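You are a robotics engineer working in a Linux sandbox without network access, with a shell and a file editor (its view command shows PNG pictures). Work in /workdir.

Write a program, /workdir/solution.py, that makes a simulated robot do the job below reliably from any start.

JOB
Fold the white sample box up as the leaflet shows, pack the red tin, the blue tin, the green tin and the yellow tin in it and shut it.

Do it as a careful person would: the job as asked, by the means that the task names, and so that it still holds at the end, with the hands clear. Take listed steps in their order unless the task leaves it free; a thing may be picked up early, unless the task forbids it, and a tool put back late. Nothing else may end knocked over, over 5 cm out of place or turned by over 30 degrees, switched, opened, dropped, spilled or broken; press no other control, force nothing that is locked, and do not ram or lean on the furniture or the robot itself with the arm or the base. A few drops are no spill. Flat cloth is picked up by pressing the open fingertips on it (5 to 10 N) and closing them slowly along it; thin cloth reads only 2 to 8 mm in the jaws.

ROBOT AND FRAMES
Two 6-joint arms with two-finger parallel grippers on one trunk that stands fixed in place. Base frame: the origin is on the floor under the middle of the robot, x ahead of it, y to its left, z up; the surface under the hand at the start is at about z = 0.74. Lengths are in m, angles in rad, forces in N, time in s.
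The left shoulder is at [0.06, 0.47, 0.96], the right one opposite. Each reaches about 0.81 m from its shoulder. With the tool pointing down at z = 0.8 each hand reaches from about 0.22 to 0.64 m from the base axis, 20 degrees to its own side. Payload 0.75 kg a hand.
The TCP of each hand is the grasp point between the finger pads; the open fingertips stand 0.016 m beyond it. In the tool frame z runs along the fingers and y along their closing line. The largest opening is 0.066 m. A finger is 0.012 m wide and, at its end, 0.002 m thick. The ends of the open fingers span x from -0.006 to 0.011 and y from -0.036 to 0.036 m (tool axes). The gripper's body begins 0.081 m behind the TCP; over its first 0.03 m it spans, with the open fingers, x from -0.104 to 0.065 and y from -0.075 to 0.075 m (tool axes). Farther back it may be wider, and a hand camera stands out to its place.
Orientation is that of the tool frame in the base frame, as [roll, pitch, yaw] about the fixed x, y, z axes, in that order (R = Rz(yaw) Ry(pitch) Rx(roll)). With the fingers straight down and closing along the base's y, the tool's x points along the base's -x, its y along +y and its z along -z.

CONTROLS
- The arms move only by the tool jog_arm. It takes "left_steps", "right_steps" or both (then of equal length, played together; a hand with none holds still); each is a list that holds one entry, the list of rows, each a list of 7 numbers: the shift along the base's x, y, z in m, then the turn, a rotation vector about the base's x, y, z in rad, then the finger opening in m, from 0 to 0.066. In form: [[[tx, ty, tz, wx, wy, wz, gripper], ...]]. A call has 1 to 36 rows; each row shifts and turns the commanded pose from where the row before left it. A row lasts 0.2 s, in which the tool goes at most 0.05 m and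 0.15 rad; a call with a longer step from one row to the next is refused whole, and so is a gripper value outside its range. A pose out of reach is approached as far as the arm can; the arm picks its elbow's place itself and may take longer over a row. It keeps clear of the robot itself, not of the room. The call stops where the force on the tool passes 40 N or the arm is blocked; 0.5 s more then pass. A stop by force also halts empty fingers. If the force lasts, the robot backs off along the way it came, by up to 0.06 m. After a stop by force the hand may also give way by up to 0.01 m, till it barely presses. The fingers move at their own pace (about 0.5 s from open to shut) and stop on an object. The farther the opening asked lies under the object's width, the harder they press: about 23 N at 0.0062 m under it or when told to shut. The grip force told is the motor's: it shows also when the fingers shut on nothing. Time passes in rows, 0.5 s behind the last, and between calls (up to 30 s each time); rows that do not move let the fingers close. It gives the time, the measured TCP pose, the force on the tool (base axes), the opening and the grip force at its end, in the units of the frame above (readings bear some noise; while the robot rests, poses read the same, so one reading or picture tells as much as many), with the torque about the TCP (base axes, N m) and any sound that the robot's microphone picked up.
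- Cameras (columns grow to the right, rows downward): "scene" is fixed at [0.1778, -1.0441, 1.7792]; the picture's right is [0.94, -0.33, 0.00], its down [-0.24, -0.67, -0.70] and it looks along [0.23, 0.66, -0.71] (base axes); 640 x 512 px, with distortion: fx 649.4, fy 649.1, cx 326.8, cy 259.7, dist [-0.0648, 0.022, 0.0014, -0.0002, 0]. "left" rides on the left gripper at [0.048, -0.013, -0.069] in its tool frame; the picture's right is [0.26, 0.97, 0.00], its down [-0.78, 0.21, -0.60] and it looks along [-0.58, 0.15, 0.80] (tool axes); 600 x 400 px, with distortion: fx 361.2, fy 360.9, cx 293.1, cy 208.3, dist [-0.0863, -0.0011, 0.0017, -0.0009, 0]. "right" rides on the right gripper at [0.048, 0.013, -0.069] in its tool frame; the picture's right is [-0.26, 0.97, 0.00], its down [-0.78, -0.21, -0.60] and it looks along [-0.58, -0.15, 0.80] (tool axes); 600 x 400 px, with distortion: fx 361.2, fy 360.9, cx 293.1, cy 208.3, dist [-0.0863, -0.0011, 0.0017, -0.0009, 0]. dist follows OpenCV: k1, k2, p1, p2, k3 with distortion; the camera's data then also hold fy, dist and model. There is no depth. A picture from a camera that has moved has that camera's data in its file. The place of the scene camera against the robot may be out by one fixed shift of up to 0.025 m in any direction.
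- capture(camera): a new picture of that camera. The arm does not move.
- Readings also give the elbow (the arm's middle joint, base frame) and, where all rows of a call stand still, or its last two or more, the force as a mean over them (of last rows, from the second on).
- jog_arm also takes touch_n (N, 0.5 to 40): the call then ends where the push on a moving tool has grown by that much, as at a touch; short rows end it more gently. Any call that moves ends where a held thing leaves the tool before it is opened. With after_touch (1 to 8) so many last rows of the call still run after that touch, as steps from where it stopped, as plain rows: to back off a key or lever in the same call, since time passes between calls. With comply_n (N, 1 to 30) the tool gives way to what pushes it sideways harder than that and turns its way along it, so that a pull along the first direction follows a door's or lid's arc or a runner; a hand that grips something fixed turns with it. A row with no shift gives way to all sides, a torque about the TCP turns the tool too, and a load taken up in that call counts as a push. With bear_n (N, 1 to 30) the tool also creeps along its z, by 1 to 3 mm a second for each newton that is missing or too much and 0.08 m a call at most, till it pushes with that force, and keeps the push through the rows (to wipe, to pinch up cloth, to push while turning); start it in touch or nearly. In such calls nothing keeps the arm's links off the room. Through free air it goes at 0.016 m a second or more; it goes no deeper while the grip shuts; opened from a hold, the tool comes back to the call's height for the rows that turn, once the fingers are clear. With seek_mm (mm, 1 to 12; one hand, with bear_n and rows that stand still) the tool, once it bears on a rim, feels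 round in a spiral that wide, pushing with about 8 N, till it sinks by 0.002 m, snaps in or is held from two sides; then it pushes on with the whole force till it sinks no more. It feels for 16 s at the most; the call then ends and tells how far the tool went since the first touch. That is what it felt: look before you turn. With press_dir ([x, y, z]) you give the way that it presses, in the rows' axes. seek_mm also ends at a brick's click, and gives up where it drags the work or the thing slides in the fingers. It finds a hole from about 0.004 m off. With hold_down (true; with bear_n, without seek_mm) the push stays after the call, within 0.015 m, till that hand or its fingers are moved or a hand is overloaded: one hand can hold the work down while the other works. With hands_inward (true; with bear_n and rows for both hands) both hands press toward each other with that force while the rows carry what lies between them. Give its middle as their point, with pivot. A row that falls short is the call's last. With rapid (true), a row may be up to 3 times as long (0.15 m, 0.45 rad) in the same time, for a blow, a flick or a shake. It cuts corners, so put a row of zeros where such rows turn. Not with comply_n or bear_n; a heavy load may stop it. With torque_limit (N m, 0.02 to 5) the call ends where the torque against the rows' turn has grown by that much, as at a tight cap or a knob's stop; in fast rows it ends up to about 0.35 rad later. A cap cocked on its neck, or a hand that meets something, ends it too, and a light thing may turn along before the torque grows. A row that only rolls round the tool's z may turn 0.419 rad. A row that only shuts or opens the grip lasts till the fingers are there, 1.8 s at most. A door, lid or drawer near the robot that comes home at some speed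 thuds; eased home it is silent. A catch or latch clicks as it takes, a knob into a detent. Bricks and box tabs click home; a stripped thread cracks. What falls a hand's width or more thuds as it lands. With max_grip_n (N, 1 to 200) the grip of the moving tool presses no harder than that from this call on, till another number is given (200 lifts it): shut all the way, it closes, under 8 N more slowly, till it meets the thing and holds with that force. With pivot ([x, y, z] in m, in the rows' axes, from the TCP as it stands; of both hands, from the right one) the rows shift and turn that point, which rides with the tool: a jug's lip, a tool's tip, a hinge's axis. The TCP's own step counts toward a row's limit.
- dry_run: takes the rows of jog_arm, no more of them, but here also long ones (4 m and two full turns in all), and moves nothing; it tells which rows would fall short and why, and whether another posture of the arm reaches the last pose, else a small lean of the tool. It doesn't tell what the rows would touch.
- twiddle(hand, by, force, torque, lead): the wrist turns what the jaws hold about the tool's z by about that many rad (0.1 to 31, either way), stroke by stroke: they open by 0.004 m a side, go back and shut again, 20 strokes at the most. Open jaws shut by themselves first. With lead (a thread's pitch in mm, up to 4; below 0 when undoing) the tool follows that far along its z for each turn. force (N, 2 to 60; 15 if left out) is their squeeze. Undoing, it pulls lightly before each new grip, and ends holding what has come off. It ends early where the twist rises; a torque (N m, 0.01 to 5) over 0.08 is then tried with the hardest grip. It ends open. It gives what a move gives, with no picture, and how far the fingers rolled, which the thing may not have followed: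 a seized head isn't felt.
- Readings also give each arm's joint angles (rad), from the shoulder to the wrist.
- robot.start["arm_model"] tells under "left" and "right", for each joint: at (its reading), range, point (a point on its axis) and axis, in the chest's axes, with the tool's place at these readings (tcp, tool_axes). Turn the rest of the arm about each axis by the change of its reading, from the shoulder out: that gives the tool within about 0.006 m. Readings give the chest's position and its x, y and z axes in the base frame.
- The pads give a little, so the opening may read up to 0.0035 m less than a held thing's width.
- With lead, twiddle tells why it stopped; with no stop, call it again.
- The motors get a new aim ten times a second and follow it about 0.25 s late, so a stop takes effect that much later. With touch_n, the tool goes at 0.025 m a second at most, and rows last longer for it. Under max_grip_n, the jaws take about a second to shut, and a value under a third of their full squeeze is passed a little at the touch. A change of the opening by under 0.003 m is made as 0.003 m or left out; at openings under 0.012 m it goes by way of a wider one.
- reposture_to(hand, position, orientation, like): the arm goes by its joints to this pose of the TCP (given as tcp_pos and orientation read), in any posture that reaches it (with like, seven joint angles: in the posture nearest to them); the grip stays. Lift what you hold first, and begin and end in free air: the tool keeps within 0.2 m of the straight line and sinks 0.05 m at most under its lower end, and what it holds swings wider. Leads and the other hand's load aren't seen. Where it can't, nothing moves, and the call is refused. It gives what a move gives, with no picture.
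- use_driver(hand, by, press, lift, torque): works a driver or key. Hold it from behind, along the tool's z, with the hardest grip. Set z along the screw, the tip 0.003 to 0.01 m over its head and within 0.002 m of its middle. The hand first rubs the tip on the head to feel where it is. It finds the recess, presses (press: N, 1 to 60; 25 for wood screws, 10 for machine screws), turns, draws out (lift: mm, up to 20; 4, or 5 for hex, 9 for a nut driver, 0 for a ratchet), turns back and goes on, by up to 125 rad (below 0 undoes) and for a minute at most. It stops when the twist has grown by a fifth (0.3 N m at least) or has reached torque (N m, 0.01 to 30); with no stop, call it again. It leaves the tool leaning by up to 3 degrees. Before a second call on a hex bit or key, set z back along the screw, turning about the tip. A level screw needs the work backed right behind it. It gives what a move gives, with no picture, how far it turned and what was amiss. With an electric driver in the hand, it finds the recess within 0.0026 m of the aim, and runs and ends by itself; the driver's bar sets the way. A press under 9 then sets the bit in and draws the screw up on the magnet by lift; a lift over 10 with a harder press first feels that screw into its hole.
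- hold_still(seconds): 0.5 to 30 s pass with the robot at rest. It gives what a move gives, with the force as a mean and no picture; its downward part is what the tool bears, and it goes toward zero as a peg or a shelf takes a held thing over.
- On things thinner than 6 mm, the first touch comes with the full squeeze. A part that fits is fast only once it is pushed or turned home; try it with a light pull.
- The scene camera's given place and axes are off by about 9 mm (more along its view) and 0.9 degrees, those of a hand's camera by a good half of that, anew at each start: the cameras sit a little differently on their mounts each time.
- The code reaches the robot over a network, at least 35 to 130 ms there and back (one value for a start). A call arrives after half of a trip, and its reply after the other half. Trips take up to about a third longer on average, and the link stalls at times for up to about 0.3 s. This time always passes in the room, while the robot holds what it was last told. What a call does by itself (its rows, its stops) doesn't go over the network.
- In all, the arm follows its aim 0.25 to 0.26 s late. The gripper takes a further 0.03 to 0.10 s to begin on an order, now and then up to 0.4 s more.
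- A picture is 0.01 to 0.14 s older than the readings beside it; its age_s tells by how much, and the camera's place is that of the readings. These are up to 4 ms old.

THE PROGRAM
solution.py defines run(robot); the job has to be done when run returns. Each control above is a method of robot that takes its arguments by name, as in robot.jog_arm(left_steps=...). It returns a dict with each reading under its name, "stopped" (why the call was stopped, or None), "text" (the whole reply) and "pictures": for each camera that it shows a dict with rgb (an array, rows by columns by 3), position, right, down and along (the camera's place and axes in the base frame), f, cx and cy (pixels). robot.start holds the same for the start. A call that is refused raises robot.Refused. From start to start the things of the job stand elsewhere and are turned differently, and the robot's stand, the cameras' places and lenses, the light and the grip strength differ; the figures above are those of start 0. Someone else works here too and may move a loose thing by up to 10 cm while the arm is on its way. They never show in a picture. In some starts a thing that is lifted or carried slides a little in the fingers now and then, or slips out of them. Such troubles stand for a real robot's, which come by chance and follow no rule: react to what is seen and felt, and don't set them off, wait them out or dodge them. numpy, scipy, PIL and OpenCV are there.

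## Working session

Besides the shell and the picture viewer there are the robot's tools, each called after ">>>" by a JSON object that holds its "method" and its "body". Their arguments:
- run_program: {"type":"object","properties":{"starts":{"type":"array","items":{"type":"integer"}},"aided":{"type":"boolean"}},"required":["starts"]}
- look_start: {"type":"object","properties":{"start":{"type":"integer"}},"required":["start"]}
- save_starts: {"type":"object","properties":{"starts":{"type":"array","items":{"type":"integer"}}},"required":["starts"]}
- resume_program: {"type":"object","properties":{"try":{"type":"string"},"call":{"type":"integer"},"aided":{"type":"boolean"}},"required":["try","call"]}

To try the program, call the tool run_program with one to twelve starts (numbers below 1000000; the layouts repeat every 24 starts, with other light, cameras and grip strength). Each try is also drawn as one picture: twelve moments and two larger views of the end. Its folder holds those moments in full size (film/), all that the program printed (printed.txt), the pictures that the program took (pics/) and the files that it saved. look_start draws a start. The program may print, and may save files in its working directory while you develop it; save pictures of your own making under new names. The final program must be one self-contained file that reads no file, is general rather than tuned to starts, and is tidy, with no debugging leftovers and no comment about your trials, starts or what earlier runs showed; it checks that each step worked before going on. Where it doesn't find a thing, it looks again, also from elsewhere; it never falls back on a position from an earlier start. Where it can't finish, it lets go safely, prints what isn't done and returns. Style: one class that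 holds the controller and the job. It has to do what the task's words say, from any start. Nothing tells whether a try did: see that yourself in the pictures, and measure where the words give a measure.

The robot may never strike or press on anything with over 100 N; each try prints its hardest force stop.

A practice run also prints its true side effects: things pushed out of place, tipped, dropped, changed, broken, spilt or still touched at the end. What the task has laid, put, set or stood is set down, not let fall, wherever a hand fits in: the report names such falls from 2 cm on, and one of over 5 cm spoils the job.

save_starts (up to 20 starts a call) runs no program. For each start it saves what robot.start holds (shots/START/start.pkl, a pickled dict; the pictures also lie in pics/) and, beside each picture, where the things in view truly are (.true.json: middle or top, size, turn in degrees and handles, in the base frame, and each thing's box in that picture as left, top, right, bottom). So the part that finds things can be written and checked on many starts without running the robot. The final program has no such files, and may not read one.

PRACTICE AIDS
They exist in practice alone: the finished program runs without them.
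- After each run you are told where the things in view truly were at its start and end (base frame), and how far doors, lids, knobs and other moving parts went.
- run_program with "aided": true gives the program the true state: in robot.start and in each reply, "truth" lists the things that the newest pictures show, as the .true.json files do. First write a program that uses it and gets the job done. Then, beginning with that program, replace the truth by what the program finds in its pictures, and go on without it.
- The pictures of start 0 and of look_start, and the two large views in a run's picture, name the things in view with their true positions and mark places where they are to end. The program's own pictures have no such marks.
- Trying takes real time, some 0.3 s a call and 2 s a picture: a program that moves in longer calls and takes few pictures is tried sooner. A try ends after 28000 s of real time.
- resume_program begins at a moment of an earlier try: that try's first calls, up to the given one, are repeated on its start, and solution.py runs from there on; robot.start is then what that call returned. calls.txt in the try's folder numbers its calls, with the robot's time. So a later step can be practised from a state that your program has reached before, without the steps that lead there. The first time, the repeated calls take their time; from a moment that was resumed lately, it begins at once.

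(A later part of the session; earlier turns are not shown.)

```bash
                self.twist("left", name, (sign * 108, 244, 0), {name: 130}, {name: 74}, -20 * sign)
            else:
                self.clip_wing("left", name, sign)

        self.achieve(f"the lid's {which} wing is not folded", "left", (0, 12), ("back", "lid", name),
                     lambda: self.angle(name) > 88, act)

    def fold_flap(self):
        self.achieve("the lid's flap is not folded", "left", (0, 12), ("back", "lid", "flap"),
                     lambda: self.angle("flap") > 40,
                     lambda: self.twist("left", "flap", (0, 284, 0), self.lid_at(25, 15, 105), self.lid_at(34, 26, 57)))
E
cat > dev/pack.py <<'E'

    # ------------------------------------------------------------------ the tins

    def sight_tins(self, view):
        """Notes where the tins lie that a view shows whole; returns their colours."""
        hue, saturation, value = cv2.split(cv2.cvtColor(cv2.GaussianBlur(view["rgb"], (0, 0), 1), cv2.COLOR_RGB2HSV))
        lens = np.array([[view["f"], 0, view["cx"]], [0, view["fy"], view["cy"]], [0, 0, 1]])
        eye, axes = view["pose"]
        seen = []
        for colour, (middle, reach, vivid, _) in TINS.items():
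            mask = (np.abs((2.0 * hue - middle + 180) % 360 - 180) < reach) & (saturation > 255 * vivid) & (value > 45)
            mask = cv2.morphologyEx(np.uint8(mask), cv2.MORPH_OPEN, np.ones((5, 5)))
            best = 0.8
            for outline in cv2.findContours(mask, cv2.RETR_LIST, cv2.CHAIN_APPROX_NONE)[0]:
                flat = cv2.undistortPoints(np.float32(outline), lens, np.array(view["dist"], float))[:, 0]
                rays = np.c_[flat, np.ones(len(flat))] @ axes.T
                rim = np.float32(eye[:2] + rays[:, :2] * (TIN_LID - eye[2]) / np.minimum(rays[:, 2:], -0.01)) * 1000
                centre, radius = cv2.minEnclosingCircle(rim)
                fill = cv2.contourArea(rim) / (np.pi * radius ** 2)
                if 20 < radius < 32 and fill > best:
                    best, self.tins[colour] = fill, np.array(centre) / 1000
            if best > 0.8:
                seen.append(colour)
        return seen

    def find_tin(self, colour):
        """Looks for a tin where it was last seen, then over the rest of the table."""
        places = [self.tins[colour]] if colour in self.tins else []
        for place in places + [(0.4, -0.24), (0.56, -0.24), (0.47, -0.16), (0.33, -0.14), (0.4, 0.0), (0.55, -0.05),
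                               (0.35, -0.36), (0.52, -0.36)]:
            bearing = np.degrees(np.arctan2(*(place - SHOULDER["right"][:2])[::-1]))
            self.point_camera("right", np.array([*place, TIN_LID]), bearing, 10, 0.27)
            if colour in self.sight_tins(self.snap("right")):
                return
        raise Unfinished(f"the {colour} tin was not found")

    def pick_tin(self, colour, goal):
        """Grips a tin after a last look from close by; returns the tool axes for setting it down, or None."""
        place = np.array([*self.tins[colour], TIN_GRIP])

        def squared(axes):
            return self.turn(Z * (self.box_yaw() + np.pi / 2 - np.arctan2(axes[1, 2], axes[0, 2]))) @ axes

        def path(axes):
            return [(place + 0.05 * Z, axes, OPEN), (place, axes, OPEN), (goal + 0.05 * Z, squared(axes), OPEN),
                    (goal, squared(axes), OPEN)]

        bearing = np.degrees(np.arctan2(*(place - SHOULDER["right"])[1::-1]) - self.box_yaw())
        near_box = np.all(np.abs(self.in_box(place)[:2]) < 135)
        wishes = self.around(90, 15, (0, 10)) if near_box else self.around(bearing, 20, (30, 15))
        axes = self.choose("right", wishes, path)
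        self.travel("right", place + 0.05 * Z, axes, OPEN)
        if colour not in self.sight_tins(self.snap("right")) or np.linalg.norm(self.tins[colour] - place[:2]) > 0.015:
            return None
        place[:2] = self.tins[colour]
        self.move("right", (place + 0.03 * Z, axes), *self.dwell((place, axes), 0.6),
                  *self.dwell((place, axes, 0.036), 1), step=0.008)
        if self.has_tin():
            return squared(axes)
        self.move("right", *self.dwell((place, axes, OPEN), 0.8), (place + 0.05 * Z, axes), step=0.01)
        return None

    def has_tin(self):
        return self.grip["right"] < 0.04 and 0.042 < self.reading["right_grip_width"] < 0.051

    def put_tin(self, colour, axes):
        """Carries the held tin low over the front wall and sets it down on the floor of the box."""
        x, y = TINS[colour][3]
        place, held = self.tip("right", self.goal["right"])
        self.carrying = True
        self.move("right", (place + 0.024 * Z, held), step=0.008)
        self.look("left", watching=True)
        self.move("right", (place * [1, 1, 0] + CARRY * Z, held), (self.at(x, y - 10, 0) * [1, 1, 0] + CARRY * Z, axes),
                  (self.at(x, y, 32), axes), step=0.012)
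        self.move("right", *self.dwell((self.at(x, y, 6), axes), 0.6))
        self.tins[colour] = self.at(x, y, 0)[:2]
        self.let_tin_go()

    def let_tin_go(self):
        self.carrying = False
        place, axes = self.tip("right", self.goal["right"])
        self.move("right", *self.dwell((place, axes, 0.057, 0 * Z), 1), (place + 0.06 * Z, axes), step=0.01)

    def pack_tin(self, colour):
        x, y = TINS[colour][3]
        for _ in range(7):
            try:
                self.find_tin(colour)
                self.look("left", watching=True)
                if np.linalg.norm(self.tins[colour] - self.at(x, y, 0)[:2]) < 0.009:
                    return
                axes = self.pick_tin(colour, self.at(x, y, 6))
                if axes is not None:
                    self.put_tin(colour, axes)
            except Stopped:
                self.carrying = False
                self.tins[colour] = self.tip("right")[0][:2]
                if self.has_tin():
                    place, axes = self.tip("right")
                    self.move("right", (place * [1, 1, 0] + (TABLE + 0.006) * Z, axes))
                self.let_tin_go()
        raise Unfinished(f"the {colour} tin is not in its place in the box")

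    # ------------------------------------------------------------------ shutting the lid

    def on_lid(self, axes, back, lid, height=60, off=0, push=0, down=0):
        """The pose with one fingertip on the lid, so far from its hinge, and the other one behind the back wall."""
        tilt = min(194 - back - lid, np.interp(back + lid, [80, 125], [50, 62]))
        point = self.on("lid", (0, 120.5 + height, -1.5 - off), self.lid_at(back, lid))
        return (*self.finger_at(point, self.turn(self.box_axes[:, 0] * np.radians(-tilt)) @ axes, Y),
                self.box_axes @ [0, -push, -down])

    def brace_front(self):
        """Puts the shut fingers against the front wall, so that the box cannot slide away."""
        self.perform("right", self.around(90, 35, (0, 10)),
                     lambda axes: [(self.at(0, y, z), axes, 0) for y, z in ((-102, 60), (-102, 24), (-87, 24))], 0.008)

    def lower_lid(self):
        """Brings the lid down until its flap is just over the front wall; returns the hand's axes for on_lid."""
        back, lid = self.angle("back"), self.angle("lid")

        def path(axes):
            stages = [(back, 100 - back, 55), (back, 120 - back, 55), (60, 68, 55, 0, 2), (75, 62, 56, 0, 2),
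                      (88, 60, 58, 0, 2), (90, 68, 60, 0, 2), (90, 77, 60, 0, 1)]
            return [self.on_lid(axes, back, lid, 130, 35), self.on_lid(axes, back, max(lid, 85 - back), 120),
                    *(self.on_lid(axes, *stage) for stage in stages if stage[0] + stage[1] > min(back + lid, 160))]

        axes = self.perform("left", self.around(0, 0, (0, 10)), path, 0.006, "back")
        self.expect(self.lid_at(90, 75))
        return axes

    def tuck_flap(self, lid_axes):
        """Pushes the flap in behind the front wall with the right hand while the left one lowers the lid."""
        now, flap = min(self.angle("lid") + self.angle("back") - 90, 77), self.angle("flap")

        def pose(axes, lid, flap, off=0, push=0):
            point = self.on("flap", (0, 288, -3.5), self.lid_at(90, lid, flap))
            return point + self.box_axes @ [0, -off, 0], axes, 0, push * self.box_axes[:, 1]

        axes = self.perform("right", self.around(90, 40, (0, 10)), lambda axes: [
            self.shifted(pose(axes, now, flap, 0.025), 0.02 * Z), pose(axes, now, flap, 0.012),
            pose(axes, now, flap), *self.dwell(pose(axes, now, 105, 0, 3), 0.6)], 0.004)
        flap_track = self.line("right", [pose(axes, 83, 103, 0, 3)], 0.003)
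        lid_track = [self.line("left", [self.on_lid(lid_axes, 90, lid, 60, 0, 3, 3)], 1)[-1]
                     for lid in np.linspace(77, 84, len(flap_track))]
        self.drive({"right": flap_track, "left": lid_track}, rest=2)
        self.move("right", pose(axes, 82.5, 90, 0.025), (self.at(0, -98, 24), axes), (self.at(0, -87, 24), axes))
        self.expect(self.lid_at(90, 85, 93))

    def press_lid(self, axes):
        self.move("left", self.on_lid(axes, 90, 87, 60, 0, 4, 4), *self.dwell(self.on_lid(axes, 90, 90, 60, 0, 4, 10), 6))
        shut = self.on_lid(axes, 90, 90)
        self.move("left", shut, self.shifted(shut, 0.012 * Z + 0.004 * Y), self.shifted(shut, 0.05 * Z + 0.004 * Y))
        self.expect(self.lid_at(87, 93, 86))

    def shut_lid(self):
        for attempt in range(4):
            try:
                self.park("right")
                self.look("left")
                if self.angle("back") + self.angle("lid") > 176 and self.angle("back") > 80:
                    return
                if attempt < 3:
                    self.touched = ("back", "lid", "flap")
                    self.brace_front()
                    axes = self.lower_lid()
                    self.move("right", (self.at(0, -105, 26),), (self.at(0, -115, 70),), step=0.01)
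                    self.look("right")
                    self.touched = ("back", "lid", "flap")
                    self.tuck_flap(axes)
                    self.press_lid(axes)
                    self.move("right", (self.at(0, -105, 26),), (self.at(0, -115, 70),), step=0.01)
            except Stopped:
                self.back_off("right")
        raise Unfinished("the lid is not shut")

    # ------------------------------------------------------------------ the job

    def lay_out(self):
        """Finds the tins, and from them the leaflet beyond and a working place for the box beside them."""
        for colour in TINS:
            if colour not in self.tins:
                self.find_tin(colour)
        x, y = np.transpose(list(self.tins.values()))
        self.leaflet_foot = max(x.max(), np.median(x) + 0.117) + 0.075
        self.bench = np.array([BENCH[0], np.clip(y[np.argsort(np.abs(x - BENCH[0]))[:2]].max() + 0.24, BENCH[1], 0.03)])

    def steps(self):
        yield self.get_ready
        yield self.lay_out
        for which in ("right", "left"):
            yield functools.partial(self.fold_side, which)
        for end in ("back", "front"):
            for which in ("right", "left"):
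                yield functools.partial(self.fold_ear, end, which)
        yield self.fold_front
        self.bench = np.array(BENCH)
        yield self.fold_back
        for which in ("right", "left"):
            yield functools.partial(self.fold_wing, which)
        yield self.fold_flap
        yield self.clear
        for colour in TINS:
            yield functools.partial(self.pack_tin, colour)
        yield self.shut_lid
        yield self.clear
E
python3 - <<'E'
import re
def sub(p,*pairs):
    s=open(p).read()
    for a,b in pairs:
        assert a in s,(p,a); s=s.replace(a,b)
    open(p,'w').write(s)
sub('dev/core.py',
("import itertools\n","import contextlib\nimport functools\nimport itertools\n"),
("OPEN = 0.066\n","OPEN = 0.066\nROW = 0.2\nHOLD = 15  # N with which a hand holds the box down\nBENCH = (0.392, -0.005)  # where both hands reach every part of the box\n"),
("TIP = np.array([0.004, 0.0, 0.0151])\n","TIP = np.array([0.004, 0.0, 0.0151])\nCORNER = 0.0047\n"),
("SLOT = [(32, -72.5), (68, -72.5), (68, -76.5), (32, -76.5)]\n",'''SLOT = [(32, -72.5), (68, -72.5), (68, -76.5), (32, -76.5)]
FRONT = ("front", "rim", "inner")

# Each tin's hue, the hue's reach, its least saturation and its place in the box in mm.
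TINS = {"red": (0, 18, 0.5, (-40, 31)), "blue": (222, 22, 0.5, (40, 31)),
        "green": (138, 28, 0.35, (-40, -25)), "yellow": (45, 12, 0.6, (40, -25))}
TIN_LID, TIN_GRIP, CARRY = TABLE + 0.018, TABLE + 0.0095, TABLE + 0.056
'''),
('''class BoxPacker:''','''class Stopped(Unfinished):
    """The robot stopped a move."""


class BoxPacker:'''),
("        self.astray, self.unsure = (), set(HANDS)\n","        self.astray, self.touched = (), ()\n        self.carrying, self.clicks = False, 0\n        self.tins, self.bench = {}, np.array(BENCH)\n"),
("            self.reading = reply\n","            self.reading = reply\n        self.clicks += str(reply.get(\"heard\")).count(\"click\")\n"),
("        return self.play(aims, options)","        self.play(aims, options)"),
('"""Sends the arms through their aims; false if they were stopped by more than card leaving the fingers."""','"""Sends the arms through their aims; goes on after a stop that only says that card left the fingers."""'),
('if "held thing" not in reply["stopped"] or not row:','if self.carrying or "held thing" not in reply["stopped"] or not row:'),
("                return False\n","                raise Stopped(reply[\"stopped\"])\n"),
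("- 1]:]]\n        return True\n","- 1]:]]\n"),
("""            self.unsure.discard(hand)
        except self.robot.Refused as e:
            print(e)
            self.unsure.add(hand)
""","""        except self.robot.Refused:
            self.aim[hand] = q
"""),
("        return self.drive({hand: self.line(hand, poses, step)}, **options)","        self.drive({hand: self.line(hand, poses, step)}, **options)"),
("        return self.move(hand, (*self.tip","        self.move(hand, (*self.tip"),
)
s=open('dev/plan.py').read()
a=s.index("    def around("); b=s.index("    def route(")
s=s[:a]+'''    def around(self, azimuth, tilt, spread=(40, 15)):
        """Tool axes near a wish (degrees, in the box's axes), the nearest first."""
        steps = [np.arange(-(reach // size), reach // size + 1) * size for reach, size in zip(spread, (10, 5))]
        changes = sorted(itertools.product(*steps), key=lambda change: np.hypot(change[0] / 10, change[1] / 5))
        return [self.turn(Z * self.box_yaw()) @ self.pointing(azimuth + a, tilt + t) for a, t in changes]

    def choose(self, hand, wishes, path, moving=None, enough=0.012):
        """The first of the wished tool axes, or its half turn, that leaves the hand room all along path(axes)."""
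        card, best = self.card_points(moving), (0.0, None)
        for wish in wishes:
            for axes in (wish, wish * [-1, -1, 1]):
                room = np.inf
                for pose in path(axes):
                    room = min(room, self.ease(hand, *pose[:3], card))
                    if room <= best[0]:
                        break
                else:
                    best = (room, axes)
            if best[0] > enough:
                break
        if best[1] is None:
            raise Unfinished(f"the {hand} hand has no room for its work")
        return best[1]

'''+s[b:]
open('dev/plan.py','w').write(s)
sub('dev/plan.py',
('''    def card_points(self, fold=None, skip=()):
        """Points on the box's edges and faces, but for the panels to skip."""
        origins, axes = self.panels(fold)
        keep = ~np.isin(self.card_panel, [self.names.index(name) for name in skip])
''','''    def card_points(self, moving=None):
        """Points on the box's edges and faces, but for a panel that is being moved and those that it carries."""
        origins, axes = self.panels()
        keep = ~self.carries[self.names.index(moving), self.card_panel] if moving else slice(None)
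'''),
('''        if not self.drive({hand: self.swing(hand, self.route(hand, end, grip), grip)}, rest=1):
            raise Unfinished(f"the {hand} hand was stopped on its way")
''','''        self.drive({hand: self.swing(hand, self.route(hand, end, grip), grip)}, rest=1)
'''))
s=open('dev/see.py').read()
a=s.index("    def folded("); b=s.index("    def box_yaw(")
s=s[:a]+'''    def in_box(self, point):
        """A point of the room in mm from the middle of the box's floor."""
        return (point - self.box_place) @ self.box_axes * 1000

    def folded(self, angles):
        """The creases' angles with those of some panels, given by name in degrees, replaced."""
        fold = self.fold.copy()
        for name, degrees in angles.items():
            fold[self.names.index(name)] = np.radians(degrees)
        return fold

    def panel_pose(self, name, degrees):
        """Origin and axes of a panel with its own crease, or with those named, folded by so many degrees."""
        angles = degrees if isinstance(degrees, dict) else {} if degrees is None else {name: degrees}
        return [part[self.names.index(name)] for part in self.panels(self.folded(angles))]

    def on(self, name, point, degrees=None):
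        """Where a point of a panel lies that is given in mm as on the flat blank."""
        origin, axes = self.panel_pose(name, degrees)
        return origin + axes @ np.array(point) / 1000

    def panel_axes(self, name, degrees=None):
        return self.panel_pose(name, degrees)[1]

    def face(self, name, degrees=None):
        """The way that a panel's inside faces."""
        return self.panel_axes(name, degrees)[:, 2]

    def angle(self, name):
        return np.degrees(self.fold[self.names.index(name)])

    def expect(self, angles):
        self.fold = self.folded(angles)

'''+s[b:]
open('dev/see.py','w').write(s)
sub('dev/job.py',
('''    def look_for_blank(self):''','''    def point_camera(self, hand, target, azimuth, slant, distance):
        """Has a camera look at a target toward an azimuth, slanting from straight down (degrees)."""
        to_tool = self.tool_axes(self.turn(CAMERA_TURN[hand]) @ [0, -0.1, 1], Y).T

        def path(sight):
            axes = sight @ to_tool
            return [(target - distance * sight[:, 2] - axes @ (CAMERA_PLACE[hand] - TIP), axes, OPEN)]

        wishes = [self.pointing(azimuth, slant, roll) for roll in (0, 20, -20, 40, -40, 65, -65, 90)]
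        self.travel(hand, *path(self.choose(hand, wishes, path, None, 0.03))[0])

    def sights(self, hand, watching):
        """Targets (mm from the box's middle), azimuths, slants and distances from which a hand sees its work."""
        lid = self.angle("back") + self.angle("lid")
        if watching:
            return [((0, 0, 20), -25, 30, 0.4), ((0, 0, 20), -45, 25, 0.42), ((0, 0, 20), -10, 35, 0.38)]
        if hand == "right" and lid > 140:
            return [((0, -60, 50), 90, 55, 0.22), ((0, -50, 50), 60, 50, 0.25), ((0, -50, 50), 110, 45, 0.25)]
        if hand == "left" and 15 < lid < 140:
            return [((0, 110, 70), -10, 30, 0.34), ((0, 110, 70), -90, 5, 0.35), ((0, 110, 70), -45, 35, 0.36)]
        side = SIDE[hand]
        return [((0, 35 * side, 20), -90 * side, 22, 0.27), ((0, 35 * side, 20), -55 * side, 30, 0.28),
                ((0, 35 * side, 20), -110 * side, 38, 0.27)]

    def look(self, hand, watching=False):
        """Fits the box to what a hand's camera shows of it."""
        for target, azimuth, slant, distance in self.sights(hand, watching):
            self.point_camera(hand, self.at(*target), azimuth + np.degrees(self.box_yaw()), slant, distance)
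            if self.refit(self.snap(hand)):
                self.touched = ()
                return
        raise Unfinished("the box was not recognised")

    def look_for_blank(self):'''))
sub('dev/build.py',("'fold.py']","'fold.py','pack.py']"),("+open(D+'xlib.py').read()",""))
s=open('dev/devtail.py').read()
a=s.index("    def near("); b=s.index("    def work(")
s=s[:a]+'''    def refit(s,view):
        if not CHEAT: return super().refit(view)
        s.use_truth(); s.views=getattr(s,'views',0)+1
        return s.views>=(VIEWS if s.touched else 1)
    def look(s,hand,*a,**k):
        s.views=0; s.acted=s.n; super().look(hand,*a,**k)
    def snap(s,hand):
        v=super().snap(hand); s.note('snap',hand,'touched',s.touched); return v
'''+s[b:]
s=s.replace("SPLIT=0; HALT=True","SPLIT=0; HALT=False; CHEAT=False; VIEWS=1")
s=s.replace("""    def choose(s,hand,wishes,path,grip,*a,**k):
        try: return super().choose(hand,wishes,path,grip,*a,**k)""","""    def choose(s,hand,wishes,path,moving=None,*a,**k):
        try: return super().choose(hand,wishes,path,moving,*a,**k)""").replace("q=s.joints_for(hand,*p[:2]); T","grip=p[2]; q=s.joints_for(hand,*p[:2]); T").replace("s.hand_distance(s.card_points(),","s.hand_distance(s.card_points(moving),")
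s=s.replace("            if k in TN: s.set_angle(TN[k],t['now'])","            if k in TN and t['n']>=getattr(s,'acted',0): s.expect({TN[k]:t['now']})")
s=s.replace("s.log[s.n]=(name,k,dict(r)); s.eat(r)","s.log[s.n]=(name,k,dict(r,pictures={c:dict(p,rgb=None) for c,p in r.get('pictures',{}).items()})); s.eat(r)")
s=s.replace("s.log[s.n]=('start',{},dict(robot.start))","s.log[s.n]=('start',{},dict(robot.start,pictures={}))")
s=s.replace("if f.name not in('call','drive','move','press','play')","if f.name not in('call','drive','move','press','play','work','perform')")
s=s.replace("""            print(s.n,'STOP',r['stopped'][:110])
""","""            (s.note if 'held thing' in r['stopped'] and not s.carrying else print)(s.n,'STOP',r['stopped'][:100])
""")
s=s.replace("def run(robot):","""def job(s,first=0,last=99):
    for i,step in enumerate(s.steps()):
        if first<=i<=last:
            s.keep(); name=getattr(step,'__name__',None) or step.func.__name__+str(step.args); s.note('STEP',i,name); s.marks=getattr(s,'marks','')+f' {i}@{s.n}'
            step()
        if i>=last: break
def run(robot):""").replace("finally: s.mark('end')","finally: print(getattr(s,'marks','')); s.tell(); s.mark('end')")
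open('dev/devtail.py','w').write(s)
open('dev/xa.py','w').write('''def exp(s):
    global CHEAT,VIEWS; CHEAT=True; VIEWS=3
    job(s)
''')
s=open('dev/fake.py').read()
s=s.replace("G['Dev'].refit=lambda *a,**k:None","""G['Dev'].refit=lambda *a,**k:True
TY=float((sys.argv[2:] or [-.24])[0]); TX=float((sys.argv[3:] or [.4])[0])
def st(s,v):
    for i,c in enumerate(G['TINS']): s.tins.setdefault(c,np.array([TX+.078*i,TY]))
    return list(G['TINS'])
G['Dev'].sight_tins=st; G['Dev'].has_tin=lambda s:True""").replace("r={'stopped':None,'text':'','time_s':s.t}","r={'stopped':None,'text':'','time_s':s.t}; s.d.clicks=2")
s=s.replace("G['exp'](d)","try: G['exp'](d)\nfinally: print('==',getattr(d,'marks',''),d.n,round(f.t))")
s=s.replace("print('   !! arm gap',round(gap,3))","print('   !! arm gap',round(gap,3),s.d.n)")
open('dev/fake.py','w').write(s)
E
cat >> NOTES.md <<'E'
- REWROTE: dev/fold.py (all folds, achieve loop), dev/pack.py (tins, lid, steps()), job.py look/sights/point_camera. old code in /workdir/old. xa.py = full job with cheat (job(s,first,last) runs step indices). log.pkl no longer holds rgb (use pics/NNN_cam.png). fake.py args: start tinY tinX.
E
python3 dev/build.py xa && time python3 dev/fake.py 2>&1 | tail -20 | cut -c1-200
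```

```text
/dev/vda        252G  2.1G   80G   3% /
  File "/workdir/solution.py", line 1068, in fold_ear
    self.achieve(f"the {which} {end} ear is not folded in", hand, spot, (side, name),
    ~~~~~~~~~~~~^^^^^^^^^^^^^^^^^^^^^^^^^^^^^^^^^^^^^^^^^^^^^^^^^^^^^^^^^^^^^^^^^^^^^
                 lambda: self.angle(name) > 74, lambda: self.turn_ear(hand, name, side), 4)
                 ^^^^^^^^^^^^^^^^^^^^^^^^^^^^^^^^^^^^^^^^^^^^^^^^^^^^^^^^^^^^^^^^^^^^^^^^^^
  File "/workdir/solution.py", line 962, in achieve
    self.hold(OTHER[hand], *spot)
    ~~~~~~~~~^^^^^^^^^^^^^^^^^^^^
  File "/workdir/solution.py", line 948, in hold
    self.park(OTHER[hand])
    ~~~~~~~~~^^^^^^^^^^^^^
  File "/workdir/solution.py", line 431, in park
    self.travel(hand, place, self.pointing(-20 * SIDE[hand], 10), OPEN)
    ~~~~~~~~~~~^^^^^^^^^^^^^^^^^^^^^^^^^^^^^^^^^^^^^^^^^^^^^^^^^^^^^^^^
  File "/workdir/solution.py", line 423, in travel
    self.drive({hand: self.swing(hand, self.route(hand, end, grip), grip)}, rest=1)
                                       ~~~~~~~~~~^^^^^^^^^^^^^^^^^
  File "/workdir/solution.py", line 414, in route
    raise Unfinished(f"no free way for the {hand} hand")
Unfinished: no free way for the left hand
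real	0m8.286s
user	0m8.199s
sys	0m0.148s
```

```bash
cd /workdir && wc -l dev/*.py
```

```text
    17 dev/a1.py
    21 dev/a2.py
    32 dev/a3.py
    51 dev/a4.py
    28 dev/a5.py
    18 dev/a6.py
    27 dev/a7.py
     9 dev/a8.py
    79 dev/base.py
    12 dev/build.py
   304 dev/core.py
   103 dev/devtail.py
    29 dev/e1.py
    20 dev/e2.py
    30 dev/e3.py
    38 dev/fake.py
   462 dev/fold.py
    99 dev/job.py
    14 dev/kin.py
    18 dev/lab.py
    70 dev/model.py
   206 dev/pack.py
   131 dev/plan.py
   326 dev/see.py
     7 dev/show.py
    27 dev/t1.py
    21 dev/t2.py
    27 dev/vis.py
    12 dev/x1.py
    20 dev/x10.py
    30 dev/x2.py
    15 dev/x3.py
    10 dev/x4.py
     6 dev/x5.py
    17 dev/x6.py
    35 dev/x7.py
    22 dev/x8.py
    20 dev/x9.py
     3 dev/xa.py
   158 dev/xlib.py
  2574 total
```

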